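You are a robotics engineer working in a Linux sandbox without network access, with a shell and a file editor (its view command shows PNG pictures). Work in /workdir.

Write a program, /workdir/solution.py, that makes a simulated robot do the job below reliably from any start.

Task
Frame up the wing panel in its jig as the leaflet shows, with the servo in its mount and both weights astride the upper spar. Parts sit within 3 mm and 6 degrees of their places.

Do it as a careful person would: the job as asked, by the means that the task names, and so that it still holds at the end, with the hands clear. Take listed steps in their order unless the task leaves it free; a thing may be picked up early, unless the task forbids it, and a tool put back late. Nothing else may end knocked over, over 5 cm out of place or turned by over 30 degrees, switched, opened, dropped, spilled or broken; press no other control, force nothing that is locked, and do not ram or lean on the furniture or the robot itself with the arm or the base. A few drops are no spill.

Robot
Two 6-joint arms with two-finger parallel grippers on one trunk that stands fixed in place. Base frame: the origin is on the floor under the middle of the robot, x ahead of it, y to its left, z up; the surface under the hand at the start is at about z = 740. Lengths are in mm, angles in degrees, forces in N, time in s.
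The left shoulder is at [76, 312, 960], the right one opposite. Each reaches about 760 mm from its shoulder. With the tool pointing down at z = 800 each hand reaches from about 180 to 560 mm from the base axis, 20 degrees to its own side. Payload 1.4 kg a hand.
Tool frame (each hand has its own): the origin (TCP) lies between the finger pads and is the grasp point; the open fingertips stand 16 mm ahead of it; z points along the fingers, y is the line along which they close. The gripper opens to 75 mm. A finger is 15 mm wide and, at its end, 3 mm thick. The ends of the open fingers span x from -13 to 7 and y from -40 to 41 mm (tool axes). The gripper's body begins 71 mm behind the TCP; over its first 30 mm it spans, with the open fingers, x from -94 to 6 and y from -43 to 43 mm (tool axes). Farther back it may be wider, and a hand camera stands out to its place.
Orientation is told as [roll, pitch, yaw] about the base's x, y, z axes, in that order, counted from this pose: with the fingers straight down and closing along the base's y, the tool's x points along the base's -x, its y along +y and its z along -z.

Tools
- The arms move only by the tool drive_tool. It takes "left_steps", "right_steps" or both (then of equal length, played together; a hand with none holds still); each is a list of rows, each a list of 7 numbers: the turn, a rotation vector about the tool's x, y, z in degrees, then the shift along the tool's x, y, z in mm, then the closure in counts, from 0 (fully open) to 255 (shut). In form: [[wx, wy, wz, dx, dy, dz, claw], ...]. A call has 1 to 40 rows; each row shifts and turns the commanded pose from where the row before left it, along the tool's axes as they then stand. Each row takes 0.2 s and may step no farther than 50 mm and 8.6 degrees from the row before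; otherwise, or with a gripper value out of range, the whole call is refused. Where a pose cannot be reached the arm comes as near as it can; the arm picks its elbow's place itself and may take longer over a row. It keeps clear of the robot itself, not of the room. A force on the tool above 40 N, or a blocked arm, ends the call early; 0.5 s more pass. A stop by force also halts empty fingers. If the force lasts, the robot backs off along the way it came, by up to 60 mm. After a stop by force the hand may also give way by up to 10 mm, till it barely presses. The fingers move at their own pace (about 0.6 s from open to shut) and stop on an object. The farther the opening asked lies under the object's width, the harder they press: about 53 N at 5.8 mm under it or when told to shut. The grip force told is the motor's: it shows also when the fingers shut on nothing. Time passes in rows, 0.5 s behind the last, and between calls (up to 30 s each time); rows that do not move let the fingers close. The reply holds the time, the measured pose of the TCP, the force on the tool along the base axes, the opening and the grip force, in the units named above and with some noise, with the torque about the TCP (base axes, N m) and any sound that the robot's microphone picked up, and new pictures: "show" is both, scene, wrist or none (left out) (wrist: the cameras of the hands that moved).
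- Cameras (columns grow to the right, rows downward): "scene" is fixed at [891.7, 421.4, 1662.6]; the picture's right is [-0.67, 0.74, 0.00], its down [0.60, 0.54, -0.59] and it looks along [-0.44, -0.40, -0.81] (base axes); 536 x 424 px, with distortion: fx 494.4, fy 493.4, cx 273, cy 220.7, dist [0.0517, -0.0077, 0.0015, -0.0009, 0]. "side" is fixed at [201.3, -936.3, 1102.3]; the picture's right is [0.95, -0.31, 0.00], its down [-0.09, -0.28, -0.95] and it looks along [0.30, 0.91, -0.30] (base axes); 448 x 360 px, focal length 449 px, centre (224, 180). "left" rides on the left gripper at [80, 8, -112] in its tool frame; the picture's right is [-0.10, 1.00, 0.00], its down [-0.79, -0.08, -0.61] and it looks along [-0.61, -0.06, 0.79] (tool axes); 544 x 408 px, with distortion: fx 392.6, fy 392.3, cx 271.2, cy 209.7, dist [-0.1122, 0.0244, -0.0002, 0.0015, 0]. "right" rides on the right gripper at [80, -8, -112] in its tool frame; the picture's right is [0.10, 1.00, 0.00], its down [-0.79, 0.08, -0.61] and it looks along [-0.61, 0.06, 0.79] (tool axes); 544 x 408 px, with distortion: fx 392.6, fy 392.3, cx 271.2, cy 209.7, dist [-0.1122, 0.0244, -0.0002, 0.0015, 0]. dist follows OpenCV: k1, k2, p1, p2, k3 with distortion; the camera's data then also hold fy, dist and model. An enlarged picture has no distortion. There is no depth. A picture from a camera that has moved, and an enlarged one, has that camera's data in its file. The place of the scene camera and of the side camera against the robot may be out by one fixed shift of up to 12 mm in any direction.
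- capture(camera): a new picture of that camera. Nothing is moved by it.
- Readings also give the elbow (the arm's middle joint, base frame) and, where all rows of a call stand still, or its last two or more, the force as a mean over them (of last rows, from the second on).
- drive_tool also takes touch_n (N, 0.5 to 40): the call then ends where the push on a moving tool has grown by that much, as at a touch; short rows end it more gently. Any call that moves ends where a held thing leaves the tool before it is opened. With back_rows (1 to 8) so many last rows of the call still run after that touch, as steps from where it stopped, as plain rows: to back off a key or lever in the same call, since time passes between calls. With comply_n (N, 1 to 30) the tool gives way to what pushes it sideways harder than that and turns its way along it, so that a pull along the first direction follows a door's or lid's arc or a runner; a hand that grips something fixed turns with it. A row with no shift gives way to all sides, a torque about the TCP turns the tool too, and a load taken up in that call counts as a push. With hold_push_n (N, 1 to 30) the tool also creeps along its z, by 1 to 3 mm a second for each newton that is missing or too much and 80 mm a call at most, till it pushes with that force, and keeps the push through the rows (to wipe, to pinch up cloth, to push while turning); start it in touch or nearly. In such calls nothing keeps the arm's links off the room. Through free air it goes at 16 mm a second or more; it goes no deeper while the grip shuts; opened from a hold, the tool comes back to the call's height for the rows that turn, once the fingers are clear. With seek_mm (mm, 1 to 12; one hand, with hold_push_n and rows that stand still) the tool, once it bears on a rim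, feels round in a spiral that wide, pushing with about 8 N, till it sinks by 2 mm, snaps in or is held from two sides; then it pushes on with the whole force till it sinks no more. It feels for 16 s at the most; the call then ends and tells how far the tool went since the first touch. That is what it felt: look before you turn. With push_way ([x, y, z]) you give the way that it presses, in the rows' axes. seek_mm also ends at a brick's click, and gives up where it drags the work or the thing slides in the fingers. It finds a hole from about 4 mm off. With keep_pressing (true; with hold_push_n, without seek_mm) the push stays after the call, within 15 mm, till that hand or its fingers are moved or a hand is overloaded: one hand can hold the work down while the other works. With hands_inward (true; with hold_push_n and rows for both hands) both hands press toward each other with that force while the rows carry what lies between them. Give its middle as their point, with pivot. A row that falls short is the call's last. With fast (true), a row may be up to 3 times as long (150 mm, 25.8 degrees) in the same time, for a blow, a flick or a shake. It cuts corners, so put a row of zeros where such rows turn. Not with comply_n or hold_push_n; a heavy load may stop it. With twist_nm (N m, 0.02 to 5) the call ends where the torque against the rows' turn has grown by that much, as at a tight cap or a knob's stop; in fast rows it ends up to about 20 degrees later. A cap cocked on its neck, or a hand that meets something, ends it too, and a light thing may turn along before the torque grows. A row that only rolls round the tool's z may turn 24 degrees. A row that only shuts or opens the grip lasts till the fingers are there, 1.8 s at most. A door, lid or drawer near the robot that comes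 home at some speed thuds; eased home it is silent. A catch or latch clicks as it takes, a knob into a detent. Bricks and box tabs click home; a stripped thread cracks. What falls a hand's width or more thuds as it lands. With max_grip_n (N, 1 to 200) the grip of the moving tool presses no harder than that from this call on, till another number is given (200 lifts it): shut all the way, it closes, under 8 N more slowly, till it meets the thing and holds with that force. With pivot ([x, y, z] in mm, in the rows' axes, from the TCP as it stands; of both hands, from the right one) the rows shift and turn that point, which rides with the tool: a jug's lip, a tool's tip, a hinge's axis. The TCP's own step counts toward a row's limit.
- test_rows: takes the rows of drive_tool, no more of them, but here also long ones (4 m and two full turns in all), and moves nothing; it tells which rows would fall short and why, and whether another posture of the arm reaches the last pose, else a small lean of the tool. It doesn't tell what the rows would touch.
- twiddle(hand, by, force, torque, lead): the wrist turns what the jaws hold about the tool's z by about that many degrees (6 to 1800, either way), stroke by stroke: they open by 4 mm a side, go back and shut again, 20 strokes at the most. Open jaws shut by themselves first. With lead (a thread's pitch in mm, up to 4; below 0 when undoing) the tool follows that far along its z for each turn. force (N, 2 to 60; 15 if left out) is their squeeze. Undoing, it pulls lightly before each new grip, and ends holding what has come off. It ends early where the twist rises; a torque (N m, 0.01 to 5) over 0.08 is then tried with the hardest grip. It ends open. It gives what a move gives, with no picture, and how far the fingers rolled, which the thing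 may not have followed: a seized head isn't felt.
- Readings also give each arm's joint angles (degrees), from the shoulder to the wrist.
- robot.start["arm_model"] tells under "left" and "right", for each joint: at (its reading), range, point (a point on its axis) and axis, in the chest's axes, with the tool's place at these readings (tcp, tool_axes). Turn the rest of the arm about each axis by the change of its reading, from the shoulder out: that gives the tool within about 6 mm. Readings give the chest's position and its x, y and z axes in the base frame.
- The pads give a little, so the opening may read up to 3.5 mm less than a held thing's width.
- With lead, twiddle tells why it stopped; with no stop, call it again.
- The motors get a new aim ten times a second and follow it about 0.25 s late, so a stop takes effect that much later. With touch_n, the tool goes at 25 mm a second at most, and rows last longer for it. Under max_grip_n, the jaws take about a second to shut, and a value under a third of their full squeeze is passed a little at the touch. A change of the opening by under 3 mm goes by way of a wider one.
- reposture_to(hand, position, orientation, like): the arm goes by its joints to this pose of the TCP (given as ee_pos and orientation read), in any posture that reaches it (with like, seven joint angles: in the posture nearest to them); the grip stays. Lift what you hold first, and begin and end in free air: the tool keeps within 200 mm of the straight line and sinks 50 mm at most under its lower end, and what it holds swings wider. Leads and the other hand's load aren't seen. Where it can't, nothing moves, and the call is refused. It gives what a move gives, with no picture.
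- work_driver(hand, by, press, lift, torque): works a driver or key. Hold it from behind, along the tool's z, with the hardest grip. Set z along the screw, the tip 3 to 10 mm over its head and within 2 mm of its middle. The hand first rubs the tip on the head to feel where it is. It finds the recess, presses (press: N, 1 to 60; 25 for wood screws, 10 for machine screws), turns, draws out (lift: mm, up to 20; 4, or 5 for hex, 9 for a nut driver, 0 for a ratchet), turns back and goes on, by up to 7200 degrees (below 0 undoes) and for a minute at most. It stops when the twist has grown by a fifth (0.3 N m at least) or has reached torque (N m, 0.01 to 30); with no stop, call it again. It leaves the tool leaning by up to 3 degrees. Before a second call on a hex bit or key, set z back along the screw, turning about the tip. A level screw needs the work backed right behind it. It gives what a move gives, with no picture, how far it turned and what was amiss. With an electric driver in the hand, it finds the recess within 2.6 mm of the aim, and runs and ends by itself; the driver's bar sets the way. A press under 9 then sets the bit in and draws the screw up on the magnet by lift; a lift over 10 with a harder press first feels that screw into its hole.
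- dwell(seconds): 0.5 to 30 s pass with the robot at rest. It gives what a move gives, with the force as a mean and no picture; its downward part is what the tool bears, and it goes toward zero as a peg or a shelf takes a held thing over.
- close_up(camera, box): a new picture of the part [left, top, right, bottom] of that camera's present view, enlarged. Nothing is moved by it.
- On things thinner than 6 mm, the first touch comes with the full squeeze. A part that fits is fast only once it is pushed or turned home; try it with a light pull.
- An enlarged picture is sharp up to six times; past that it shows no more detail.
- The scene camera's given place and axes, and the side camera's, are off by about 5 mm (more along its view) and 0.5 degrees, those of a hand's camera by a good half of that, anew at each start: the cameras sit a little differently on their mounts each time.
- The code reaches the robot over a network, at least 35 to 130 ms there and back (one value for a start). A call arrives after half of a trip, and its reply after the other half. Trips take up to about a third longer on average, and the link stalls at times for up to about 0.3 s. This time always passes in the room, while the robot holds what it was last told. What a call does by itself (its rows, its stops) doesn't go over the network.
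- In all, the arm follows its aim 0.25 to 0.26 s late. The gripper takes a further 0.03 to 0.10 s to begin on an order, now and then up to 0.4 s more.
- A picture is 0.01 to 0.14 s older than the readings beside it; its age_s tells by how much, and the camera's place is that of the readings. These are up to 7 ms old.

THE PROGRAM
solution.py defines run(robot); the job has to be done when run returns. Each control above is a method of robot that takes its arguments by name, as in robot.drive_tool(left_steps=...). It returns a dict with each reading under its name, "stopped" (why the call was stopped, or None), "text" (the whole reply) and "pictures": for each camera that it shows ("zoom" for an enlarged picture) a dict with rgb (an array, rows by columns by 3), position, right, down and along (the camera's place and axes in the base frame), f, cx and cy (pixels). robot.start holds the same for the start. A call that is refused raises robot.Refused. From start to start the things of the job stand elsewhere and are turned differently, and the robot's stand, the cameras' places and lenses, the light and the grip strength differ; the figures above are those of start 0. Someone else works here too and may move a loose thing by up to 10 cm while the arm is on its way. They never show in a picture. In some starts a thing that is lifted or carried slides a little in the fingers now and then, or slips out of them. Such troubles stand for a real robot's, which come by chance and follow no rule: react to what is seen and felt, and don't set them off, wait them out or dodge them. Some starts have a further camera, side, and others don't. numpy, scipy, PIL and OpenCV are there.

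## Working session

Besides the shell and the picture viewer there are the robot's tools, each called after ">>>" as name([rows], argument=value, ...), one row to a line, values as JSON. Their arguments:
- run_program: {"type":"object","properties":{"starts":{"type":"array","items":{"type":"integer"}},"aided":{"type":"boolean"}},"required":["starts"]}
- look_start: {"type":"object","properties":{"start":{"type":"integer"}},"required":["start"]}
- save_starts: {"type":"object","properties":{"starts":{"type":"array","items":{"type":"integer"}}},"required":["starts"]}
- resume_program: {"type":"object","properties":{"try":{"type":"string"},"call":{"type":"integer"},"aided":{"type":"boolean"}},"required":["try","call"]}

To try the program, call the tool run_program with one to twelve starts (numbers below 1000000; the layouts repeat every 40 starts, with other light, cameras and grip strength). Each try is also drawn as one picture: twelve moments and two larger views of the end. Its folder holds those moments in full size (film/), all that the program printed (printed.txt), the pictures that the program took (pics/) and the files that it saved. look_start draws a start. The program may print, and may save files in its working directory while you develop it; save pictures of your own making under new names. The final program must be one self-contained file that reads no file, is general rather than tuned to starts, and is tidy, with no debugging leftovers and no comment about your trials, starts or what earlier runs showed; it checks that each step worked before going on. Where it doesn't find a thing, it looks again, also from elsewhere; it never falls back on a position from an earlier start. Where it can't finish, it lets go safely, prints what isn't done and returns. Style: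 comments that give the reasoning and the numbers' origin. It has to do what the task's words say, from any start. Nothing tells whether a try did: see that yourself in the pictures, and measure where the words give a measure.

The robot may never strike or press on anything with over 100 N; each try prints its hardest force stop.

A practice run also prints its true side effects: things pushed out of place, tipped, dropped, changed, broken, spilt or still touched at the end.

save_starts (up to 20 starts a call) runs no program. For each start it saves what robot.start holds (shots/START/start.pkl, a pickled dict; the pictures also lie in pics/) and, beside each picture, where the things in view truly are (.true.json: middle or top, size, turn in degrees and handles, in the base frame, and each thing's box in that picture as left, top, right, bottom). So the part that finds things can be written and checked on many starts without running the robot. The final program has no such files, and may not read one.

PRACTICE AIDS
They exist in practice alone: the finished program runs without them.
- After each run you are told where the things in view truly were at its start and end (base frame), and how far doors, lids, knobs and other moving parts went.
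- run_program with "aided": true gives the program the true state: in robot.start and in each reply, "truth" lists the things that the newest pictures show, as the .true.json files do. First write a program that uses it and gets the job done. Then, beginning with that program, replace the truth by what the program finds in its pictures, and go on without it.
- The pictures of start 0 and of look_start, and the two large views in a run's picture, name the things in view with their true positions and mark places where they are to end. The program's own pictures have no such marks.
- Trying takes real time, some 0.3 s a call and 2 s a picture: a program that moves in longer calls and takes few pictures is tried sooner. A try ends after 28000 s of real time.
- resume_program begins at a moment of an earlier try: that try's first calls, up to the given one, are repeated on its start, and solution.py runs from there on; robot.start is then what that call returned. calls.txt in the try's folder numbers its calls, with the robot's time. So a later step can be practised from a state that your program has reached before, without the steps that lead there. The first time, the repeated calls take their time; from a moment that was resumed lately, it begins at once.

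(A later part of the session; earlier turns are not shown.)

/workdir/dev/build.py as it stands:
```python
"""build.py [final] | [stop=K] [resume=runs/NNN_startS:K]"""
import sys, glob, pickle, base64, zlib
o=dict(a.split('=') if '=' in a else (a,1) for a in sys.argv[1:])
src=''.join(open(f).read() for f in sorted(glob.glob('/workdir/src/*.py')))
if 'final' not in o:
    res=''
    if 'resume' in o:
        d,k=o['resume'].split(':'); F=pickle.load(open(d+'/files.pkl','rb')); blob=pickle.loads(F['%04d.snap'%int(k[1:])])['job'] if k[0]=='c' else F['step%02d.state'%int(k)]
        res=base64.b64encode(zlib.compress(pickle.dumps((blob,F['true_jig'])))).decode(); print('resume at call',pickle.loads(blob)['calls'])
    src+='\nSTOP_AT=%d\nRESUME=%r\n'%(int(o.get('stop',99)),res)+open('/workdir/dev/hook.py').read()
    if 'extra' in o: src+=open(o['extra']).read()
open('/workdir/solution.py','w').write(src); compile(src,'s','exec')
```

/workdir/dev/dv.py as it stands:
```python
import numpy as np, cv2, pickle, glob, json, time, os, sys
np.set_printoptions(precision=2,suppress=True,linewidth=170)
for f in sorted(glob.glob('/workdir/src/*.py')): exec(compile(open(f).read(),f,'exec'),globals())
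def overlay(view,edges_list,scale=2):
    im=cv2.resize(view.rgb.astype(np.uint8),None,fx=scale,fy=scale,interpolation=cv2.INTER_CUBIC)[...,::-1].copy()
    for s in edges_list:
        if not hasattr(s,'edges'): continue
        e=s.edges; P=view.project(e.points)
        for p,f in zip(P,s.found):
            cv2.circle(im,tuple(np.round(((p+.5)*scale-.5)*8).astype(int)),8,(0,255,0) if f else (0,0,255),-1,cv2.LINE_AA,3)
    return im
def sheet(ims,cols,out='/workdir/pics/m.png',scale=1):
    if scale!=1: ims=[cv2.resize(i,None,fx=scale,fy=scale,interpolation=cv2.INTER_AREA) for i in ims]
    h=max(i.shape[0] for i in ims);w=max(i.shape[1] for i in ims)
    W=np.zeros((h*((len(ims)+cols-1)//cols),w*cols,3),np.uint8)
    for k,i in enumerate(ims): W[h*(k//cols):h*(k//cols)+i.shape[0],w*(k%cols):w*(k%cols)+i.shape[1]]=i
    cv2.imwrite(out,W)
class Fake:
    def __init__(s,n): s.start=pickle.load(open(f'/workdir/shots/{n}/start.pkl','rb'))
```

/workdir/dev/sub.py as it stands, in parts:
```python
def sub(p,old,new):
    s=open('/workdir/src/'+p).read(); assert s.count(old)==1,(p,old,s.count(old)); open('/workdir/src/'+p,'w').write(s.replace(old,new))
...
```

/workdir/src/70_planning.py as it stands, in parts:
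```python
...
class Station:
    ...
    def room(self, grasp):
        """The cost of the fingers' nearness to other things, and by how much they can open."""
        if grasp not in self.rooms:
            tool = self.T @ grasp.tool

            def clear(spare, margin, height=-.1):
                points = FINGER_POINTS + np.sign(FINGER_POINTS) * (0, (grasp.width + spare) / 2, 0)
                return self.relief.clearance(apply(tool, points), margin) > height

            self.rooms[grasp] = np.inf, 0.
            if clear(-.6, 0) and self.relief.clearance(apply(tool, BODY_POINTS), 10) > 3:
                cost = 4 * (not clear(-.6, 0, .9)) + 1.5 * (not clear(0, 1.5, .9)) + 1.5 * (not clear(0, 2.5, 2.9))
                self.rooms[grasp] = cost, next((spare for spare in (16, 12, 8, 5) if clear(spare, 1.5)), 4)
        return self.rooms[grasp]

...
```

```bash
cd /workdir; cat dev/t8.py; python3 - <<'E'
exec(open('dev/sub.py').read())
sub('70_planning.py',"cost = 4 * (not clear(-.6, 0, .9))","cost = 4 * (not clear(.6, 0, .9))")
E
python3 dev/build.py; grep -h "identify\|PLAN\(.*\)\(mount\|servo\|weight\)" runs/036_start66/log.txt runs/034_start25/log.txt| cut -c1-200 | head -30; cat dev/lay.py | head -30
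```

```text
import sys; sys.path.insert(0,'/workdir/dev')
from tplan import *
def trial(x,y,kind,T):
    j=world(x,y); j.things=j.things[:15]
    for (name,k,place) in STEPS[:15]:
        th=next(t for t in j.things if t.kind is k and not t.placed); th.T=place.T; th.placed=True
    if kind is SERVO: th=Thing(MOUNT,STEPS[15][2].T); th.placed=True; j.things.append(th)
    th=Thing(kind,T); j.things.append(th); th.T=j.relief(T[:3,3],th).settled(kind,T); place=next(p for _,k,p in STEPS if k is kind); o=[]
    for k in range(4):
        m=j.plan(th,place)
        if m.grasp is None: o.append('FAIL'); break
        m.final=any(gap(m.place.T,w.T)[0]<.1 for w in place.ways(kind)); o.append(describe(m)); th.T=m.place.T if m.place.tipped is None else m.place.tipped
        if m.final: break
    print((x,y),kind.name,T[:3,3],round(heading(T)),' '.join(o))
for a in eval(sys.argv[1]): trial(*a)
 396  752.6/1345   identify mount margin False 1 9 0.98 124 (-191.3 41.5 -14.0|-0.0 -0.0 106.2) 
 415  802.1/1410   identify servo margin False 1 2 0.00 0 None 
 418  809.8/1422   identify servo margin False 2 2 0.00 0 None 
 421  820.1/1436   identify servo margin False 3 6 0.00 0 None 
 424  831.4/1452   identify servo margin False 4 6 0.00 0 None 
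 429  841.7/1468   identify servo margin False 1 2 0.00 0 None 
 432  849.3/1480   identify servo margin False 2 2 0.00 0 None 
 436  860.3/1501   identify servo margin False 3 5 0.00 0 None 
 439  871.4/1520   identify servo margin False 4 5 0.00 0 None 
 445  887.9/1547   identify servo margin False 1 10 0.91 143 (-132.9 158.8 -14.0|-0.1 -0.2 122.9) 
 451  909.6/1574   identify servo margin True 2 16 0.91 156 (-131.9 159.3 -14.0|-0.1 -0.2 123.3) 
 454  919.4/1588   identify weight margin True 1 9 0.94 153 (-131.5 377.4 -14.0|0.0 0.0 28.2) 
 457  924.1/1598   identify weight margin True 1 9 0.95 124 (-152.0 288.8 -13.9|-0.1 -0.1 11.8) 
 457  924.1/1634  PLAN mount left tip [ 0.  -9.7  6. ] from (-179.4 45.0 7.9|0.0 15.0 16.2) to (-137.6 45.0 7.9|-0.0 15.0 -0.0) cost 8.0 final False open 48 48
 462  953.1/1684  PLAN mount right tip [ 0.  -9.7  6. ] from (-179.4 45.0 7.9|0.0 15.0 16.2) to (-137.6 45.0 7.9|-0.0 15.0 -0.0) cost 10.5 final False open 48 48
 465  983.6/1747  PLAN mount left tip [ 0.  -9.7  6. ] from (-179.4 45.0 7.9|0.0 15.0 16.2) to (-137.6 45.0 7.9|-0.0 15.0 -0.0) cost 14.0 final False open 48 48
 487 1046.5/1847  PLAN mount right tip [0. 0. 6.] from (-149.7 45.9 8.1|-0.2 -0.1 4.0) to (5.0 -20.5 32.0|0.0 0.0 90.0) cost 8.9 final True open 48 37
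 490 1056.8/1873  PLAN mount left tip [0.  0.4 6.1] from (-140.5 46.5 6.1|0.2 -24.9 -176.1) to (5.0 -11.3 30.0|0.0 -25.0 -90.0) cost 12.2 final True open 48 37
 530 1134.3/1981   identify mount margin True 1 7 0.88 195 (-147.5 45.3 -13.9|-0.2 0.2 93.8) 
 530 1134.3/2000  PLAN mount right tip [0. 0. 6.] from (-149.0 45.3 8.1|-0.2 -0.2 3.8) to (5.0 -20.5 32.0|0.0 0.0 90.0) cost 13.0 final True open 48 37
 540 1167.7/2069  PLAN mount left tip [0.  0.4 6.1] from (-139.9 45.9 6.1|0.2 -24.8 -176.3) to (5.0 -11.3 30.0|0.0 -25.0 -90.0) cost 16.2 final True open 48 37
 570 1235.3/2132   identify mount margin True 1 8 0.97 179 (-147.6 46.0 -13.9|-0.1 0.1 94.1) 
 570 1235.3/2175  PLAN mount right tip [0. 0. 6.] from (-149.2 45.9 8.1|-0.1 -0.1 4.1) to (5.0 -20.5 32.0|0.0 0.0 90.0) cost 17.0 final True open 48 37
 572 1271.4/2256  PLAN mount left tip [0.  0.4 6.1] from (-140.0 46.6 6.0|0.1 -24.9 -175.9) to (5.0 -11.3 30.0|0.0 -25.0 -90.0) cost 19.7 final True open 48 37
 577 1312.6/2342  PLAN mount right tip [0. 0. 6.] from (-149.2 45.9 8.1|-0.1 -0.1 4.1) to (5.0 -20.5 32.0|0.0 0.0 90.0) cost 21.0 final True open 48 37
 603 1394.0/2492  PLAN servo right tip [ 0.  0. 17.] from (-133.2 158.3 19.0|0.2 -0.1 33.3) to (5.0 -17.5 38.7|0.0 0.0 -90.0) cost 5.0 final True open 28 28
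 627 1440.9/2616  PLAN servo right tip [ 0.   0.  18.5] from (3.4 -22.4 39.8|-0.6 -0.7 91.5) to (5.0 -20.5 40.2|0.0 0.0 90.0) cost 5.1 final True open 28 28
 665 1516.1/2934   identify servo margin False 1 0 0.00 0 None 
 667 1524.9/2954   identify servo margin False 2 0 0.00 0 None 
 672 1537.1/2980   identify servo margin False 1 2 0.00 0 None 
import json,glob,sys
for s in range(40):
    seen={}
    for f in glob.glob(f'shots/{s}/pics/*.true.json'):
        d=json.load(open(f)); d=d if isinstance(d,list) else d.get('things',d)
        for t in d:
            p=t['centre']; seen[(t['name'],tuple(round(v) for v in p))]=t
    ribs=[p for (n,p) in seen if 'rib' in n]
    jx=ribs[0][0]-35; jy=min(p[1] for p in ribs)-201
    other=[(n,(p[0]-jx,p[1]-jy,p[2]-766),p,(t['yaw'],t['tilt'])) for (n,p),t in seen.items() if 'rib' not in n and not (abs(p[0]-jx+35)<3 and p[1]-jy<-200 and p[2]>760)]
    print(s,(jx,jy),len(ribs),[(n.split()[-1] if 'edge' not in n else n[:2],a,'base',b[:2],t) for n,a,b,t in other])grep: runs/034_start25/log.txt: No such file or directory
```

```bash
cd /workdir; (python3 dev/t8.py "[(367,-110,MOUNT,at(-191.3,41.5,-14,yaw=106)),(367,-110,MOUNT,at(-194,260,-14,yaw=2)),(367,-110,SERVO,at(-132,159,-14,yaw=123)),(367,-110,WEIGHT,at(-131,377,-14,yaw=28)),(367,-110,WEIGHT,at(-152,289,-14,yaw=12)),(417,-60,WEIGHT,at(-193,374,-14,yaw=12))]" > /tmp/p1.txt 2>&1 &  python3 dev/tplan.py "[(367,-110),(467,-60)]" > /tmp/p2.txt 2>&1; wait); cat /tmp/p1.txt /tmp/p2.txt; python3 dev/lay.py | cut -c1-230
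```

```text
(367, -110) mount [-191.3   41.5  -14. ] 106 L(0,-10,6.0)p15 y-0 c6.1>-150,45 R(0,0,6.0)p0 y90 c7.1
(367, -110) mount [-194.  260.  -14.] 2 L(8,0,5.6)p10 y-45 c5.9>-150,135 R(-0,-10,6.1)p20 y90 c11.3
(367, -110) servo [-132.  159.  -14.] 123 R(0,0,18.5)p0 y-90 c4.4
(367, -110) weight [-131.  377.  -14.] 28 L(0,0,14.0)p0 y0 c2.1
(367, -110) weight [-152.  289.  -14.] 12 L(0,0,14.0)p0 y0 c2.1
(417, -60) weight [-193.  374.  -14.] 12 L(-1,0,14.1)p10 y0 c2.8
(367, -110) 22 s lower spa:R(0,-19,3.0)p0 y90 c1.7 | brown 1:L(-28,0,23.0)p0 y0 c8.4 | brown 2:L(-28,0,14.0)p0 y0 c0.7 | orange 6:L(-12,0,14.0)p-30 y0 c2.4 | orange 5:L(-28,0,14.0)p-15 y0 c1.3 | balsa 9:R(-28,0,23.0)p-15 y0 c9.3 | balsa 8:L(-28,0,14.0)p0 y0 c0.9>0,76 R(-28,0,14.0)p0 y0 c0.8 | balsa 7:L(-12,0,14.0)p-45 y0 c4.5 | balsa 4:L(-28,0,14.0)p0 y0 c1.2 | balsa 3:L(-28,0,14.0)p0 y0 c0.9 | leading e:R(0,-57,1.2)p0 y-90 c10.2 | trailing :R(0,-19,-4.5)p0 y-90 c3.0 | front car:R(0,-19,-2.8)p-15 y90 c1.1 | rear carb:R(0,-19,-2.8)p-15 y90 c1.1 | upper spa:R(0,-19,-2.8)p-15 y90 c1.0 | servo mou:FAIL | servo:FAIL | weight by:L(7,0,14.2)p20 y0 c6.9>-150,135 R(-1,0,14.1)p10 y0 c2.0 | weight by:L(-0,-2,12.5)p-35 y-90 c7.2
(467, -60) 32 s lower spa:R(0,19,3.0)p0 y90 c1.9 | brown 1:L(-28,0,23.0)p-15 y0 c8.5 | brown 2:L(-28,0,14.0)p-15 y0 c0.9 | orange 6:L(-28,0,14.0)p-30 y0 c1.6 | orange 5:L(-28,0,14.0)p-30 y0 c1.4 | balsa 9:L(-28,0,14.0)p-15 y0 c1.0>0,76 R(-28,0,23.0)p-15 y0 c8.8 | balsa 8:L(-28,0,17.0)p-45 y0 c4.1 | balsa 7:L(-28,0,17.0)p-45 y0 c2.5 | balsa 4:L(-28,0,14.0)p-15 y0 c1.1 | balsa 3:L(-28,0,14.0)p-15 y0 c1.0 | leading e:R(0,-57,1.2)p0 y-90 c11.1 | trailing :R(0,-19,-4.5)p0 y-90 c3.4 | front car:R(0,19,-2.8)p-15 y90 c0.8 | rear carb:R(0,19,-2.8)p-15 y90 c1.1 | upper spa:R(0,19,-2.8)p-15 y90 c0.8 | servo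 mou:R(0,0,6.1)p-20 y90 c4.6 | servo:L(1,0,16.9)p-15 y-90 c8.3>-150,-2 R(2,0,13.3)p40 y135 c8.9>-150,-105 R(0,0,18.5)p0 y-90 c4.1 | weight by:L(-0,-1,12.0)p-10 y-90 c1.3 | weight by:L(-0,-2,12.9)p-45 y-90 c3.7
0 (467, -60) 9 [('mount', (-203, -179, -9), 'base', (264, -239), (40.0, 32))]
1 (467, -110) 9 [('le', (79, -502, -20), 'base', (546, -612), (13.0, 0)), ('mount', (-137, 344, -9), 'base', (330, 234), (68.0, 0))]
2 (467, -160) 9 [('mount', (-179, 94, -9), 'base', (288, -66), (142.0, 0))]
3 (517, -110) 9 [('le', (-41, -502, -20), 'base', (476, -612), (167.0, 0)), ('mount', (-191, -30, -9), 'base', (326, -140), (-122.0, 0))]
4 (517, -110) 9 [('mount', (-205, 18, -10), 'base', (312, -92), (-112.0, 30))]
5 (467, -160) 9 [('le', (5, -533, -20), 'base', (472, -693), (-7.0, 0)), ('mount', (-199, 104, -9), 'base', (268, -56), (-66.0, 0))]
6 (467, -160) 9 [('le', (-4, -490, -20), 'base', (463, -650), (-176.0, 0)), ('mount', (-159, -164, -9), 'base', (308, -324), (-47.0, 0))]
7 (517, -110) 9 [('mount', (-173, -152, -9), 'base', (344, -262), (9.0, 0))]
8 (417, -60) 9 [('mount', (-96, 318, -9), 'base', (321, 258), (-124.0, 0))]
9 (467, -60) 9 [('mount', (-105, 385, -9), 'base', (362, 325), (-121.0, 0))]
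10 (417, -110) 9 [('mount', (-206, 301, -12), 'base', (211, 191), (85.0, 34))]
11 (467, -110) 9 [('mount', (-208, 9, -12), 'base', (259, -101), (-16.0, 27))]
12 (467, -160) 9 [('mount', (-101, 425, -9), 'base', (366, 265), (-5.0, 0))]
13 (467, -10) 9 [('mount', (-208, 213, -12), 'base', (259, 203), (-116.0, 25))]
14 (517, -60) 9 [('mount', (-189, 152, -9), 'base', (328, 92), (142.0, 0))]
15 (517, -110) 9 [('mount', (-158, -16, -9), 'base', (359, -126), (108.0, 0))]
16 (517, -10) 9 [('mount', (-177, -54, -9), 'base', (340, -64), (-105.0, 0))]
17 (517, -110) 9 [('mount', (-216, 12, -14), 'base', (301, -98), (105.0, 26))]
18 (417, -60) 9 [('mount', (-164, -11, -9), 'base', (253, -71), (145.0, 0))]
19 (517, -10) 9 [('mount', (-154, 165, -9), 'base', (363, 155), (134.0, 0))]
20 (517, -60) 9 [('mount', (-150, 301, -9), 'base', (367, 241), (26.0, 0))]
21 (417, -110) 9 [('mount', (-111, 235, -9), 'base', (306, 125), (-47.0, 0))]
22 (517, -110) 9 [('mount', (-158, -103, -9), 'base', (359, -213), (-3.0, 0))]
23 (417, -110) 9 [('mount', (-87, 254, -9), 'base', (330, 144), (-79.0, 0))]
24 (517, -10) 9 [('mount', (-173, 329, -9), 'base', (344, 319), (109.0, 0))]
25 (367, -110) 9 [('mount', (-194, 260, -9), 'base', (173, 150), (-88.0, 0))]
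26 (367, -110) 9 [('mount', (-191, 41, -9), 'base', (176, -69), (-164.0, 0))]
27 (467, -60) 9 [('le', (-15, -500, -20), 'base', (452, -560), (-7.0, 0)), ('mount', (-208, 153, -12), 'base', (259, 93), (118.0, 25))]
28 (467, -60) 9 [('mount', (-213, -92, -14), 'base', (254, -152), (-82.0, 28))]
29 (417, -60) 9 [('mount', (-168, 139, -9), 'base', (249, 79), (-32.0, 0))]
30 (467, -10) 9 [('mount', (-194, 255, -9), 'base', (273, 245), (51.0, 0))]
31 (467, 40) 9 [('le', (30, -535, -20), 'base', (497, -495), (-160.0, 0)), ('mount', (-165, -87, -9), 'base', (302, -47), (131.0, 0))]
32 (517, -10) 9 [('mount', (-162, -37, -9), 'base', (355, -47), (123.0, 0))]
33 (517, -10) 9 [('mount', (-192, 170, -9), 'base', (325, 160), (-88.0, 0))]
34 (417, -60) 9 [('mount', (-208, 186, -12), 'base', (209, 126), (-56.0, 25))]
35 (467, 40) 9 [('mount', (-188, 235, -9), 'base', (279, 275), (-4.0, 0))]
36 (467, -10) 9 [('mount', (-211, -59, -13), 'base', (256, -69), (-22.0, 23))]
37 (517, -110) 9 [('mount', (-205, -100, -11), 'base', (312, -210), (-76.0, 32))]
38 (417, -10) 9 [('le', (24, -517, -20), 'base', (441, -527), (-174.0, 0)), ('mount', (-208, 9, -12), 'base', (209, -1), (107.0, 26))]
39 (517, -10) 9 [('mount', (-212, 356, -13), 'base', (305, 346), (-165.0, 23))]
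```

```bash
cd /workdir; ls runs | sed 's/.*start//' | sort -n | uniq | tr '\n' ' '; ls shots | sort -n | tr '\n' ' '; python3 dev/build.py; cp -r src dev/src_039
```

```text
0 fake0 fake1 1 2 3 4 6 8 10 12 13 16 20 21 22 23 24 25 26 27 28 29 30 31 32 33 34 35 36 37 38 39 40 41 42 43 44 45 46 47 48 49 50 51 64 65 66 69 80 81 82 90 91 92 93 94 95 96 97 98 120 123 124 125 126 127 130 132 133 136 138 139 0 1 2 3 4 5 6 7 8 9 10 11 12 13 14 15 16 17 18 19 20 21 22 23 24 25 26 27 28 29 30 31 32 33 34 35 36 37 38 39 
```

>>> run_program(starts=[225,226,201,202,203,205,206,210,211,213,217,218])

```text
start 225: the program ran to its end; ended at 1316 s after 608 calls; force stops 0; side effects: none; picture: runs/039_start225/film.png
truly, at the start (base frame, mm): brown root rib middle [402.0, 147.0, 766.0], turned -90.0 degrees; brown root rib middle [402.0, 287.0, 766.0], turned -90.0 degrees; balsa rib middle [402.0, 315.0, 766.0], turned -90.0 degrees; balsa rib middle [402.0, 91.0, 766.0], turned -90.0 degrees; orange servo rib middle [402.0, 231.0, 766.0], turned -90.0 degrees; orange servo rib middle [402.0, 119.0, 766.0], turned -90.0 degrees; balsa rib middle [402.0, 203.0, 766.0], turned -90.0 degrees; balsa rib middle [402.0, 259.0, 766.0], turned -90.0 degrees; balsa rib middle [402.0, 175.0, 766.0], turned -90.0 degrees; spruce spar middle [332.0, -332.0, 768.0], turned 0.0 degrees; spruce spar middle [332.0, -406.0, 768.0], turned 0.0 degrees; carbon spar middle [332.0, -369.0, 767.0], turned 0.0 degrees; carbon spar middle [332.0, -443.0, 767.0], turned 0.0 degrees; leading edge strip middle [332.0, -480.0, 770.0], turned 0.0 degrees; trailing edge strip middle [332.0, -524.0, 768.0], turned 0.0 degrees; servo mount middle [173.0, 150.0, 757.0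], turned -88.0 degrees
truly, at the end (base frame, mm): brown root rib middle [366.0, 42.0, 780.0], turned -90.0 degrees; brown root rib middle [366.0, 4.0, 780.0], turned -90.0 degrees; balsa rib middle [366.0, -34.0, 780.0], turned -90.0 degrees; balsa rib middle [366.0, -263.0, 780.0], turned -90.0 degrees; orange servo rib middle [366.0, -110.0, 780.0], turned -90.0 degrees; orange servo rib middle [366.0, -148.0, 780.0], turned -90.0 degrees; balsa rib middle [366.0, -186.0, 780.0], turned -90.0 degrees; balsa rib middle [366.0, -72.0, 780.0], turned -90.0 degrees; balsa rib middle [366.0, -224.0, 780.0], turned -90.0 degrees; spruce spar middle [342.0, -110.0, 770.0], turned 90.0 degrees; spruce spar middle [341.0, -110.0, 790.0], turned 90.0 degrees; carbon spar middle [311.0, -111.0, 786.0], turned 90.0 degrees; carbon spar middle [398.0, -110.0, 783.0], turned 90.0 degrees; leading edge strip middle [285.0, -111.0, 772.0], turned -90.0 degrees; trailing edge strip middle [456.0, -110.0, 770.0], turned -90.0 degrees; servo mount middle [174.0, 148.0, 757.0], turned -88.0 degrees
[461] no hand can look at [-220.    0.  -14.]
[461] no hand can look at [-220.  150.  -14.]
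[461] no hand can look at [-220. -150.  -14.]
[461] no hand can look at [-220.  300.  -14.]
[461] no hand can look at [-220. -300.  -14.]
[461] no hand can look at [-220.  450.  -14.]
[492] no hand can grip the mount as it seems to lie
[497] no hand can look at [-220.  261.  -14.]
[503] no hand can grip the mount as it seems to lie
[506] no hand can look at [-220.  260.  -14.]
[525] the left arm cannot reach [-133.  -14.   58.]
[526] the left arm cannot reach [-133.  -14.   64.]
[534] the left arm would come too near the robot itself
[535] the left arm would come too near the robot itself
[535] no hand can look at [-220.  260.  -14.]
[536] the left arm stopped short: out of reach
[536] no hand can look at [-220.  300.  -14.]
[537] the left arm stopped short: out of reach
[543] no hand can look at [-220.  150.  -14.]
[545] no hand can look at [-220.  450.  -14.]
[549] no hand can look at [-220.    0.  -14.]
[553] no hand can look at [-220. -150.  -14.]
[558] no hand can look at [-220. -300.  -14.]
[570] no hand can look at [-220.  190.  -14.]
[572] no hand can look at [-220.  230.  -14.]
[578] no hand can look at [-220.   80.  -14.]
[581] no hand can look at [-220.  380.  -14.]
[587] no hand can look at [-220.  -70.  -14.]
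[593] no hand can look at [-220. -220.  -14.]
[597] no hand can look at [-220. -370.  -14.]
[607] the mount was not found
[608] Not done: servo mount, servo, weight by the root, weight by the tip
calls 608 pics 248 t 1316 real 2098

start 226: the program ran to its end; ended at 1525 s after 696 calls; force stops 0; side effects: none; picture: runs/039_start226/film.png
truly, at the start (base frame, mm): brown root rib middle [402.0, 147.0, 766.0], turned -90.0 degrees; brown root rib middle [402.0, 287.0, 766.0], turned -90.0 degrees; balsa rib middle [402.0, 315.0, 766.0], turned -90.0 degrees; balsa rib middle [402.0, 91.0, 766.0], turned -90.0 degrees; orange servo rib middle [402.0, 231.0, 766.0], turned -90.0 degrees; orange servo rib middle [402.0, 119.0, 766.0], turned -90.0 degrees; balsa rib middle [402.0, 203.0, 766.0], turned -90.0 degrees; balsa rib middle [402.0, 259.0, 766.0], turned -90.0 degrees; balsa rib middle [402.0, 175.0, 766.0], turned -90.0 degrees; spruce spar middle [332.0, -332.0, 768.0], turned 0.0 degrees; spruce spar middle [332.0, -406.0, 768.0], turned 0.0 degrees; carbon spar middle [332.0, -369.0, 767.0], turned 0.0 degrees; carbon spar middle [332.0, -443.0, 767.0], turned 0.0 degrees; leading edge strip middle [332.0, -480.0, 770.0], turned 0.0 degrees; trailing edge strip middle [332.0, -524.0, 768.0], turned 0.0 degrees; servo mount middle [176.0, -69.0, 757.0], turned -164.0 degrees
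truly, at the end (base frame, mm): brown root rib middle [367.0, 42.0, 780.0], turned -90.0 degrees; brown root rib middle [367.0, 4.0, 780.0], turned -90.0 degrees; balsa rib middle [367.0, -34.0, 780.0], turned -90.0 degrees; balsa rib middle [366.0, -262.0, 780.0], turned -90.0 degrees; orange servo rib middle [366.0, -110.0, 780.0], turned -90.0 degrees; orange servo rib middle [366.0, -149.0, 780.0], turned -90.0 degrees; balsa rib middle [366.0, -186.0, 780.0], turned -90.0 degrees; balsa rib middle [367.0, -72.0, 780.0], turned -90.0 degrees; balsa rib middle [366.0, -224.0, 780.0], turned -90.0 degrees; spruce spar middle [342.0, -109.0, 770.0], turned 90.0 degrees; spruce spar middle [342.0, -109.0, 790.0], turned 90.0 degrees; carbon spar middle [312.0, -110.0, 786.0], turned 90.0 degrees; carbon spar middle [399.0, -109.0, 783.0], turned 90.0 degrees; leading edge strip middle [285.0, -110.0, 772.0], turned -90.0 degrees; trailing edge strip middle [456.0, -110.0, 770.0], turned -90.0 degrees; servo mount middle [371.0, -130.0, 781.0], turned 90.0 degrees
[436] no hand can look at [-220.    0.  -14.]
[436] no hand can look at [-220.  150.  -14.]
[436] no hand can look at [-220. -150.  -14.]
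[436] no hand can look at [-220.  300.  -14.]
[436] no hand can look at [-220. -300.  -14.]
[436] no hand can look at [-220.  450.  -14.]
[474] the left arm would come too near the robot itself
[484] the right arm would come too near the robot itself
[493] the left arm would come too near the robot itself
[503] the right arm would come too near the robot itself
[696] the orange rib is out of place under other parts
[696] Not done: orange rib in slot 6
calls 696 pics 266 t 1524 real 2498

start 201: the program ran to its end; ended at 1304 s after 634 calls; force stops 0; side effects: none; picture: runs/039_start201/film.png
truly, at the start (base frame, mm): brown root rib middle [502.0, 147.0, 766.0], turned -90.0 degrees; brown root rib middle [502.0, 287.0, 766.0], turned -90.0 degrees; balsa rib middle [502.0, 315.0, 766.0], turned -90.0 degrees; balsa rib middle [502.0, 91.0, 766.0], turned -90.0 degrees; orange servo rib middle [502.0, 231.0, 766.0], turned -90.0 degrees; orange servo rib middle [502.0, 119.0, 766.0], turned -90.0 degrees; balsa rib middle [502.0, 203.0, 766.0], turned -90.0 degrees; balsa rib middle [502.0, 259.0, 766.0], turned -90.0 degrees; balsa rib middle [502.0, 175.0, 766.0], turned -90.0 degrees; spruce spar middle [432.0, -332.0, 768.0], turned 0.0 degrees; spruce spar middle [432.0, -406.0, 768.0], turned 0.0 degrees; carbon spar middle [432.0, -369.0, 767.0], turned 0.0 degrees; carbon spar middle [432.0, -443.0, 767.0], turned 0.0 degrees; leading edge strip middle [546.0, -612.0, 746.0], turned 13.0 degrees; trailing edge strip middle [432.0, -524.0, 768.0], turned 0.0 degrees; servo mount middle [330.0, 234.0, 757.0], turned 68.0 degrees
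truly, at the end (base frame, mm): brown root rib middle [468.0, 42.0, 780.0], turned -90.0 degrees; brown root rib middle [468.0, 4.0, 780.0], turned -90.0 degrees; balsa rib middle [467.0, -34.0, 780.0], turned -90.0 degrees; balsa rib middle [466.0, -262.0, 780.0], turned -90.0 degrees; orange servo rib middle [467.0, -110.0, 780.0], turned -90.0 degrees; orange servo rib middle [467.0, -148.0, 780.0], turned -90.0 degrees; balsa rib middle [467.0, -186.0, 780.0], turned -90.0 degrees; balsa rib middle [467.0, -72.0, 780.0], turned -90.0 degrees; balsa rib middle [466.0, -224.0, 780.0], turned -90.0 degrees; spruce spar middle [442.0, -110.0, 770.0], turned 90.0 degrees; spruce spar middle [442.0, -110.0, 790.0], turned 90.0 degrees; carbon spar middle [412.0, -110.0, 786.0], turned 90.0 degrees; carbon spar middle [499.0, -109.0, 783.0], turned 90.0 degrees; leading edge strip middle [385.0, -109.0, 772.0], turned -90.0 degrees; trailing edge strip middle [556.0, -110.0, 770.0], turned -90.0 degrees; servo mount middle [472.0, -129.0, 781.0], turned -90.0 degrees
[634] The panel is framed up.
calls 634 pics 294 t 1304 real 2376

start 202: the program ran to its end; ended at 1301 s after 604 calls; force stops 0; side effects: none; picture: runs/039_start202/film.png
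truly, at the start (base frame, mm): brown root rib middle [502.0, 97.0, 766.0], turned -90.0 degrees; brown root rib middle [502.0, 237.0, 766.0], turned -90.0 degrees; balsa rib middle [502.0, 265.0, 766.0], turned -90.0 degrees; balsa rib middle [502.0, 41.0, 766.0], turned -90.0 degrees; orange servo rib middle [502.0, 181.0, 766.0], turned -90.0 degrees; orange servo rib middle [502.0, 69.0, 766.0], turned -90.0 degrees; balsa rib middle [502.0, 153.0, 766.0], turned -90.0 degrees; balsa rib middle [502.0, 209.0, 766.0], turned -90.0 degrees; balsa rib middle [502.0, 125.0, 766.0], turned -90.0 degrees; spruce spar middle [432.0, -382.0, 768.0], turned 0.0 degrees; spruce spar middle [432.0, -456.0, 768.0], turned 0.0 degrees; carbon spar middle [432.0, -419.0, 767.0], turned 0.0 degrees; carbon spar middle [432.0, -493.0, 767.0], turned 0.0 degrees; leading edge strip middle [432.0, -530.0, 770.0], turned 0.0 degrees; trailing edge strip middle [432.0, -574.0, 768.0], turned 0.0 degrees; servo mount middle [288.0, -66.0, 757.0], turned 142.0 degrees
truly, at the end (base frame, mm): brown root rib middle [466.0, -8.0, 780.0], turned -90.0 degrees; brown root rib middle [466.0, -46.0, 780.0], turned -90.0 degrees; balsa rib middle [466.0, -84.0, 780.0], turned -90.0 degrees; balsa rib middle [467.0, -312.0, 780.0], turned -90.0 degrees; orange servo rib middle [466.0, -160.0, 780.0], turned -90.0 degrees; orange servo rib middle [466.0, -197.0, 780.0], turned -90.0 degrees; balsa rib middle [467.0, -236.0, 780.0], turned -90.0 degrees; balsa rib middle [466.0, -122.0, 780.0], turned -90.0 degrees; balsa rib middle [467.0, -274.0, 780.0], turned -90.0 degrees; spruce spar middle [442.0, -160.0, 770.0], turned 90.0 degrees; spruce spar middle [441.0, -159.0, 790.0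], turned 90.0 degrees; carbon spar middle [411.0, -159.0, 786.0], turned 90.0 degrees; carbon spar middle [498.0, -159.0, 783.0], turned 90.0 degrees; leading edge strip middle [385.0, -160.0, 772.0], turned -90.0 degrees; trailing edge strip middle [555.0, -160.0, 770.0], turned -90.0 degrees; servo mount middle [471.0, -178.0, 781.0], turned 90.0 degrees
[604] The panel is framed up.
calls 604 pics 269 t 1299 real 2220

start 203: the program ran to its end; ended at 1515 s after 715 calls; force stops 0; side effects: none; picture: runs/039_start203/film.png
truly, at the start (base frame, mm): brown root rib middle [552.0, 147.0, 766.0], turned -90.0 degrees; brown root rib middle [552.0, 287.0, 766.0], turned -90.0 degrees; balsa rib middle [552.0, 315.0, 766.0], turned -90.0 degrees; balsa rib middle [552.0, 91.0, 766.0], turned -90.0 degrees; orange servo rib middle [552.0, 231.0, 766.0], turned -90.0 degrees; orange servo rib middle [552.0, 119.0, 766.0], turned -90.0 degrees; balsa rib middle [552.0, 203.0, 766.0], turned -90.0 degrees; balsa rib middle [552.0, 259.0, 766.0], turned -90.0 degrees; balsa rib middle [552.0, 175.0, 766.0], turned -90.0 degrees; spruce spar middle [482.0, -332.0, 768.0], turned 0.0 degrees; spruce spar middle [482.0, -406.0, 768.0], turned 0.0 degrees; carbon spar middle [482.0, -369.0, 767.0], turned 0.0 degrees; carbon spar middle [482.0, -443.0, 767.0], turned 0.0 degrees; leading edge strip middle [476.0, -612.0, 746.0], turned 167.0 degrees; trailing edge strip middle [482.0, -524.0, 768.0], turned 0.0 degrees; servo mount middle [326.0, -140.0, 757.0], turned -122.0 degrees
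truly, at the end (base frame, mm): brown root rib middle [517.0, 42.0, 780.0], turned -90.0 degrees; brown root rib middle [517.0, 4.0, 780.0], turned -90.0 degrees; balsa rib middle [517.0, -34.0, 780.0], turned -90.0 degrees; balsa rib middle [516.0, -262.0, 780.0], turned -90.0 degrees; orange servo rib middle [517.0, -110.0, 780.0], turned -90.0 degrees; orange servo rib middle [516.0, -147.0, 780.0], turned -90.0 degrees; balsa rib middle [516.0, -186.0, 780.0], turned -90.0 degrees; balsa rib middle [517.0, -72.0, 780.0], turned -90.0 degrees; balsa rib middle [516.0, -224.0, 780.0], turned -90.0 degrees; spruce spar middle [492.0, -111.0, 770.0], turned 90.0 degrees; spruce spar middle [491.0, -109.0, 790.0], turned 90.0 degrees; carbon spar middle [461.0, -109.0, 786.0], turned 90.0 degrees; carbon spar middle [548.0, -109.0, 783.0], turned 90.0 degrees; leading edge strip middle [436.0, -110.0, 772.0], turned -90.0 degrees; trailing edge strip middle [606.0, -109.0, 770.0], turned -90.0 degrees; servo mount middle [521.0, -129.0, 781.0], turned -90.0 degrees
[715] The panel is framed up.
calls 715 pics 331 t 1515 real 2591

start 205: the program ran to its end; ended at 1279 s after 631 calls; force stops 1, the hardest at 40 N; side effects: none; picture: runs/039_start205/film.png
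truly, at the start (base frame, mm): brown root rib middle [502.0, 97.0, 766.0], turned -90.0 degrees; brown root rib middle [502.0, 237.0, 766.0], turned -90.0 degrees; balsa rib middle [502.0, 265.0, 766.0], turned -90.0 degrees; balsa rib middle [502.0, 41.0, 766.0], turned -90.0 degrees; orange servo rib middle [502.0, 181.0, 766.0], turned -90.0 degrees; orange servo rib middle [502.0, 69.0, 766.0], turned -90.0 degrees; balsa rib middle [502.0, 153.0, 766.0], turned -90.0 degrees; balsa rib middle [502.0, 209.0, 766.0], turned -90.0 degrees; balsa rib middle [502.0, 125.0, 766.0], turned -90.0 degrees; spruce spar middle [432.0, -382.0, 768.0], turned 0.0 degrees; spruce spar middle [432.0, -456.0, 768.0], turned 0.0 degrees; carbon spar middle [432.0, -419.0, 767.0], turned 0.0 degrees; carbon spar middle [432.0, -493.0, 767.0], turned 0.0 degrees; leading edge strip middle [472.0, -693.0, 746.0], turned -7.0 degrees; trailing edge strip middle [432.0, -574.0, 768.0], turned 0.0 degrees; servo mount middle [268.0, -56.0, 757.0], turned -66.0 degrees
truly, at the end (base frame, mm): brown root rib middle [467.0, -8.0, 780.0], turned -90.0 degrees; brown root rib middle [467.0, -46.0, 780.0], turned -90.0 degrees; balsa rib middle [467.0, -84.0, 780.0], turned -90.0 degrees; balsa rib middle [467.0, -312.0, 780.0], turned -90.0 degrees; orange servo rib middle [467.0, -160.0, 780.0], turned -90.0 degrees; orange servo rib middle [467.0, -198.0, 780.0], turned -90.0 degrees; balsa rib middle [467.0, -236.0, 780.0], turned -90.0 degrees; balsa rib middle [467.0, -122.0, 780.0], turned -90.0 degrees; balsa rib middle [467.0, -274.0, 780.0], turned -90.0 degrees; spruce spar middle [442.0, -161.0, 770.0], turned 90.0 degrees; spruce spar middle [442.0, -160.0, 790.0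], turned 90.0 degrees; carbon spar middle [412.0, -160.0, 786.0], turned 90.0 degrees; carbon spar middle [499.0, -159.0, 783.0], turned 90.0 degrees; leading edge strip middle [385.0, -161.0, 772.0], turned -90.0 degrees; trailing edge strip middle [556.0, -159.0, 770.0], turned -90.0 degrees; servo mount middle [472.0, -180.0, 781.0], turned -90.0 degrees
[631] The panel is framed up.
calls 631 pics 282 t 1279 real 2310

start 206: the program ran to its end; ended at 1232 s after 592 calls; force stops 0; side effects: none; picture: runs/039_start206/film.png
truly, at the start (base frame, mm): brown root rib middle [502.0, 97.0, 766.0], turned -90.0 degrees; brown root rib middle [502.0, 237.0, 766.0], turned -90.0 degrees; balsa rib middle [502.0, 265.0, 766.0], turned -90.0 degrees; balsa rib middle [502.0, 41.0, 766.0], turned -90.0 degrees; orange servo rib middle [502.0, 181.0, 766.0], turned -90.0 degrees; orange servo rib middle [502.0, 69.0, 766.0], turned -90.0 degrees; balsa rib middle [502.0, 153.0, 766.0], turned -90.0 degrees; balsa rib middle [502.0, 209.0, 766.0], turned -90.0 degrees; balsa rib middle [502.0, 125.0, 766.0], turned -90.0 degrees; spruce spar middle [432.0, -382.0, 768.0], turned 0.0 degrees; spruce spar middle [432.0, -456.0, 768.0], turned 0.0 degrees; carbon spar middle [432.0, -419.0, 767.0], turned 0.0 degrees; carbon spar middle [432.0, -493.0, 767.0], turned 0.0 degrees; leading edge strip middle [464.0, -650.0, 746.0], turned -176.0 degrees; trailing edge strip middle [432.0, -574.0, 768.0], turned 0.0 degrees; servo mount middle [308.0, -324.0, 757.0], turned -47.0 degrees
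truly, at the end (base frame, mm): brown root rib middle [467.0, -8.0, 780.0], turned -90.0 degrees; brown root rib middle [467.0, -46.0, 780.0], turned -90.0 degrees; balsa rib middle [467.0, -84.0, 780.0], turned -90.0 degrees; balsa rib middle [467.0, -312.0, 780.0], turned -90.0 degrees; orange servo rib middle [467.0, -160.0, 780.0], turned -90.0 degrees; orange servo rib middle [467.0, -198.0, 780.0], turned -90.0 degrees; balsa rib middle [467.0, -236.0, 780.0], turned -90.0 degrees; balsa rib middle [467.0, -122.0, 780.0], turned -90.0 degrees; balsa rib middle [467.0, -274.0, 780.0], turned -90.0 degrees; spruce spar middle [442.0, -161.0, 770.0], turned 90.0 degrees; spruce spar middle [442.0, -159.0, 790.0], turned 90.0 degrees; carbon spar middle [412.0, -159.0, 786.0], turned 90.0 degrees; carbon spar middle [499.0, -159.0, 783.0], turned 90.0 degrees; leading edge strip middle [385.0, -159.0, 772.0], turned -90.0 degrees; trailing edge strip middle [556.0, -159.0, 770.0], turned -90.0 degrees; servo mount middle [472.0, -179.0, 781.0], turned 90.0 degrees
[592] The panel is framed up.
calls 592 pics 270 t 1232 real 2096

start 210: the program ran to its end; ended at 1214 s after 590 calls; force stops 1, the hardest at 40 N; side effects: none; picture: runs/039_start210/film.png
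truly, at the start (base frame, mm): brown root rib middle [452.0, 147.0, 766.0], turned -90.0 degrees; brown root rib middle [452.0, 287.0, 766.0], turned -90.0 degrees; balsa rib middle [452.0, 315.0, 766.0], turned -90.0 degrees; balsa rib middle [452.0, 91.0, 766.0], turned -90.0 degrees; orange servo rib middle [452.0, 231.0, 766.0], turned -90.0 degrees; orange servo rib middle [452.0, 119.0, 766.0], turned -90.0 degrees; balsa rib middle [452.0, 203.0, 766.0], turned -90.0 degrees; balsa rib middle [452.0, 259.0, 766.0], turned -90.0 degrees; balsa rib middle [452.0, 175.0, 766.0], turned -90.0 degrees; spruce spar middle [382.0, -332.0, 768.0], turned 0.0 degrees; spruce spar middle [382.0, -406.0, 768.0], turned 0.0 degrees; carbon spar middle [382.0, -369.0, 767.0], turned 0.0 degrees; carbon spar middle [382.0, -443.0, 767.0], turned 0.0 degrees; leading edge strip middle [382.0, -480.0, 770.0], turned 0.0 degrees; trailing edge strip middle [382.0, -524.0, 768.0], turned 0.0 degrees; servo mount middle [211.0, 191.0, 754.0], turned 85.0 degrees
truly, at the end (base frame, mm): brown root rib middle [417.0, 42.0, 780.0], turned -90.0 degrees; brown root rib middle [417.0, 4.0, 780.0], turned -90.0 degrees; balsa rib middle [417.0, -34.0, 780.0], turned -90.0 degrees; balsa rib middle [416.0, -262.0, 780.0], turned -90.0 degrees; orange servo rib middle [417.0, -109.0, 780.0], turned -90.0 degrees; orange servo rib middle [416.0, -149.0, 780.0], turned -90.0 degrees; balsa rib middle [416.0, -186.0, 780.0], turned -90.0 degrees; balsa rib middle [417.0, -72.0, 780.0], turned -90.0 degrees; balsa rib middle [416.0, -224.0, 780.0], turned -90.0 degrees; spruce spar middle [392.0, -110.0, 770.0], turned 90.0 degrees; spruce spar middle [392.0, -109.0, 790.0],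 turned 90.0 degrees; carbon spar middle [362.0, -109.0, 786.0], turned 90.0 degrees; carbon spar middle [448.0, -109.0, 783.0], turned 90.0 degrees; leading edge strip middle [335.0, -109.0, 772.0], turned -90.0 degrees; trailing edge strip middle [506.0, -110.0, 770.0], turned -90.0 degrees; servo mount middle [422.0, -128.0, 782.0], turned 90.0 degrees
[590] the orange rib is out of place under other parts
[590] Not done: orange rib in slot 6
calls 590 pics 249 t 1214 real 2007

start 211: the program ran to its end; ended at 1234 s after 608 calls; force stops 0; side effects: none; picture: runs/039_start211/film.png
truly, at the start (base frame, mm): brown root rib middle [502.0, 147.0, 766.0], turned -90.0 degrees; brown root rib middle [502.0, 287.0, 766.0], turned -90.0 degrees; balsa rib middle [502.0, 315.0, 766.0], turned -90.0 degrees; balsa rib middle [502.0, 91.0, 766.0], turned -90.0 degrees; orange servo rib middle [502.0, 231.0, 766.0], turned -90.0 degrees; orange servo rib middle [502.0, 119.0, 766.0], turned -90.0 degrees; balsa rib middle [502.0, 203.0, 766.0], turned -90.0 degrees; balsa rib middle [502.0, 259.0, 766.0], turned -90.0 degrees; balsa rib middle [502.0, 175.0, 766.0], turned -90.0 degrees; spruce spar middle [432.0, -332.0, 768.0], turned 0.0 degrees; spruce spar middle [432.0, -406.0, 768.0], turned 0.0 degrees; carbon spar middle [432.0, -369.0, 767.0], turned 0.0 degrees; carbon spar middle [432.0, -443.0, 767.0], turned 0.0 degrees; leading edge strip middle [432.0, -480.0, 770.0], turned 0.0 degrees; trailing edge strip middle [432.0, -524.0, 768.0], turned 0.0 degrees; servo mount middle [259.0, -101.0, 754.0], turned -16.0 degrees
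truly, at the end (base frame, mm): brown root rib middle [467.0, 42.0, 780.0], turned -90.0 degrees; brown root rib middle [467.0, 4.0, 780.0], turned -90.0 degrees; balsa rib middle [467.0, -34.0, 780.0], turned -90.0 degrees; balsa rib middle [466.0, -262.0, 780.0], turned -90.0 degrees; orange servo rib middle [467.0, -109.0, 780.0], turned -90.0 degrees; orange servo rib middle [467.0, -148.0, 780.0], turned -90.0 degrees; balsa rib middle [467.0, -186.0, 780.0], turned -90.0 degrees; balsa rib middle [467.0, -72.0, 780.0], turned -90.0 degrees; balsa rib middle [466.0, -224.0, 780.0], turned -90.0 degrees; spruce spar middle [442.0, -110.0, 770.0], turned 90.0 degrees; spruce spar middle [442.0, -109.0, 790.0], turned 90.0 degrees; carbon spar middle [412.0, -109.0, 786.0], turned 90.0 degrees; carbon spar middle [499.0, -109.0, 783.0], turned 90.0 degrees; leading edge strip middle [385.0, -110.0, 772.0], turned -90.0 degrees; trailing edge strip middle [556.0, -110.0, 770.0], turned -90.0 degrees; servo mount middle [472.0, -129.0, 781.0], turned -90.0 degrees
[608] The panel is framed up.
calls 608 pics 283 t 1234 real 2319

start 213: the program ran to its end; ended at 1223 s after 582 calls; force stops 0; side effects: none; picture: runs/039_start213/film.png
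truly, at the start (base frame, mm): brown root rib middle [502.0, 247.0, 766.0], turned -90.0 degrees; brown root rib middle [502.0, 387.0, 766.0], turned -90.0 degrees; balsa rib middle [502.0, 415.0, 766.0], turned -90.0 degrees; balsa rib middle [502.0, 191.0, 766.0], turned -90.0 degrees; orange servo rib middle [502.0, 331.0, 766.0], turned -90.0 degrees; orange servo rib middle [502.0, 219.0, 766.0], turned -90.0 degrees; balsa rib middle [502.0, 303.0, 766.0], turned -90.0 degrees; balsa rib middle [502.0, 359.0, 766.0], turned -90.0 degrees; balsa rib middle [502.0, 275.0, 766.0], turned -90.0 degrees; spruce spar middle [432.0, -232.0, 768.0], turned 0.0 degrees; spruce spar middle [432.0, -306.0, 768.0], turned 0.0 degrees; carbon spar middle [432.0, -269.0, 767.0], turned 0.0 degrees; carbon spar middle [432.0, -343.0, 767.0], turned 0.0 degrees; leading edge strip middle [432.0, -380.0, 770.0], turned 0.0 degrees; trailing edge strip middle [432.0, -424.0, 768.0], turned 0.0 degrees; servo mount middle [259.0, 203.0, 754.0], turned -116.0 degrees
truly, at the end (base frame, mm): brown root rib middle [467.0, 142.0, 780.0], turned -90.0 degrees; brown root rib middle [467.0, 104.0, 780.0], turned -90.0 degrees; balsa rib middle [467.0, 66.0, 780.0], turned -90.0 degrees; balsa rib middle [467.0, -162.0, 780.0], turned -90.0 degrees; orange servo rib middle [467.0, -10.0, 780.0], turned -90.0 degrees; orange servo rib middle [467.0, -48.0, 780.0], turned -90.0 degrees; balsa rib middle [467.0, -86.0, 780.0], turned -90.0 degrees; balsa rib middle [467.0, 28.0, 780.0], turned -90.0 degrees; balsa rib middle [467.0, -124.0, 780.0], turned -90.0 degrees; spruce spar middle [442.0, -9.0, 770.0], turned 90.0 degrees; spruce spar middle [442.0, -9.0, 790.0], turned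 90.0 degrees; carbon spar middle [412.0, -10.0, 786.0], turned 90.0 degrees; carbon spar middle [499.0, -10.0, 783.0], turned 90.0 degrees; leading edge strip middle [385.0, -10.0, 772.0], turned -90.0 degrees; trailing edge strip middle [556.0, -10.0, 770.0], turned -90.0 degrees; servo mount middle [472.0, -29.0, 781.0], turned -90.0 degrees
[582] The panel is framed up.
calls 582 pics 262 t 1223 real 2341

start 217: the program ran to its end; ended at 1274 s after 613 calls; force stops 0; side effects: none; picture: runs/039_start217/film.png
truly, at the start (base frame, mm): brown root rib middle [552.0, 147.0, 766.0], turned -90.0 degrees; brown root rib middle [552.0, 287.0, 766.0], turned -90.0 degrees; balsa rib middle [552.0, 315.0, 766.0], turned -90.0 degrees; balsa rib middle [552.0, 91.0, 766.0], turned -90.0 degrees; orange servo rib middle [552.0, 231.0, 766.0], turned -90.0 degrees; orange servo rib middle [552.0, 119.0, 766.0], turned -90.0 degrees; balsa rib middle [552.0, 203.0, 766.0], turned -90.0 degrees; balsa rib middle [552.0, 259.0, 766.0], turned -90.0 degrees; balsa rib middle [552.0, 175.0, 766.0], turned -90.0 degrees; spruce spar middle [482.0, -332.0, 768.0], turned 0.0 degrees; spruce spar middle [482.0, -406.0, 768.0], turned 0.0 degrees; carbon spar middle [482.0, -369.0, 767.0], turned 0.0 degrees; carbon spar middle [482.0, -443.0, 767.0], turned 0.0 degrees; leading edge strip middle [482.0, -480.0, 770.0], turned 0.0 degrees; trailing edge strip middle [482.0, -524.0, 768.0], turned 0.0 degrees; servo mount middle [301.0, -98.0, 752.0], turned 105.0 degrees
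truly, at the end (base frame, mm): brown root rib middle [517.0, 42.0, 780.0], turned -90.0 degrees; brown root rib middle [517.0, 4.0, 780.0], turned -90.0 degrees; balsa rib middle [517.0, -34.0, 780.0], turned -90.0 degrees; balsa rib middle [517.0, -263.0, 780.0], turned -90.0 degrees; orange servo rib middle [517.0, -110.0, 780.0], turned -90.0 degrees; orange servo rib middle [517.0, -148.0, 780.0], turned -90.0 degrees; balsa rib middle [517.0, -186.0, 780.0], turned -90.0 degrees; balsa rib middle [517.0, -72.0, 780.0], turned -90.0 degrees; balsa rib middle [517.0, -224.0, 780.0], turned -90.0 degrees; spruce spar middle [492.0, -111.0, 770.0], turned 90.0 degrees; spruce spar middle [492.0, -109.0, 790.0], turned 90.0 degrees; carbon spar middle [462.0, -111.0, 786.0], turned 90.0 degrees; carbon spar middle [549.0, -110.0, 783.0], turned 90.0 degrees; leading edge strip middle [436.0, -109.0, 772.0], turned -90.0 degrees; trailing edge strip middle [606.0, -110.0, 770.0], turned -90.0 degrees; servo mount middle [522.0, -129.0, 781.0], turned 90.0 degrees
[540] the left arm stopped short: stopped in row 15 (left hand): the held thing left the tool; the commanded pose is now the measured one
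[540] the weight has left the fingers
[613] the balsa rib is out of place under other parts
[613] Not done: balsa rib in slot 9
calls 613 pics 281 t 1272 real 2406

start 218: the program ran to its end; ended at 2099 s after 900 calls; force stops 0; side effects: none; picture: runs/039_start218/film.png
truly, at the start (base frame, mm): brown root rib middle [452.0, 197.0, 766.0], turned -90.0 degrees; brown root rib middle [452.0, 337.0, 766.0], turned -90.0 degrees; balsa rib middle [452.0, 365.0, 766.0], turned -90.0 degrees; balsa rib middle [452.0, 141.0, 766.0], turned -90.0 degrees; orange servo rib middle [452.0, 281.0, 766.0], turned -90.0 degrees; orange servo rib middle [452.0, 169.0, 766.0], turned -90.0 degrees; balsa rib middle [452.0, 253.0, 766.0], turned -90.0 degrees; balsa rib middle [452.0, 309.0, 766.0], turned -90.0 degrees; balsa rib middle [452.0, 225.0, 766.0], turned -90.0 degrees; spruce spar middle [382.0, -282.0, 768.0], turned 0.0 degrees; spruce spar middle [382.0, -356.0, 768.0], turned 0.0 degrees; carbon spar middle [382.0, -319.0, 767.0], turned 0.0 degrees; carbon spar middle [382.0, -393.0, 767.0], turned 0.0 degrees; leading edge strip middle [382.0, -430.0, 770.0], turned 0.0 degrees; trailing edge strip middle [382.0, -474.0, 768.0], turned 0.0 degrees; servo mount middle [253.0, -71.0, 757.0], turned 145.0 degrees
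truly, at the end (base frame, mm): brown root rib middle [418.0, 92.0, 780.0], turned -90.0 degrees; brown root rib middle [417.0, 54.0, 780.0], turned -90.0 degrees; balsa rib middle [417.0, 16.0, 780.0], turned -90.0 degrees; balsa rib middle [416.0, -212.0, 780.0], turned -90.0 degrees; orange servo rib middle [417.0, -60.0, 780.0], turned -90.0 degrees; orange servo rib middle [417.0, -98.0, 780.0], turned -90.0 degrees; balsa rib middle [416.0, -136.0, 780.0], turned -90.0 degrees; balsa rib middle [417.0, -22.0, 780.0], turned -90.0 degrees; balsa rib middle [416.0, -174.0, 780.0], turned -90.0 degrees; spruce spar middle [392.0, -60.0, 770.0], turned 90.0 degrees; spruce spar middle [392.0, -60.0, 790.0], turned 90.0 degrees; carbon spar middle [362.0, -60.0, 786.0], turned 90.0 degrees; carbon spar middle [449.0, -60.0, 783.0], turned 90.0 degrees; leading edge strip middle [336.0, -60.0, 772.0], turned -90.0 degrees; trailing edge strip middle [506.0, -59.0, 770.0], turned -90.0 degrees; servo mount middle [421.0, -78.0, 781.0], turned 90.0 degrees
[901] halted
calls 901 pics 358 t 2099 real 3281
```

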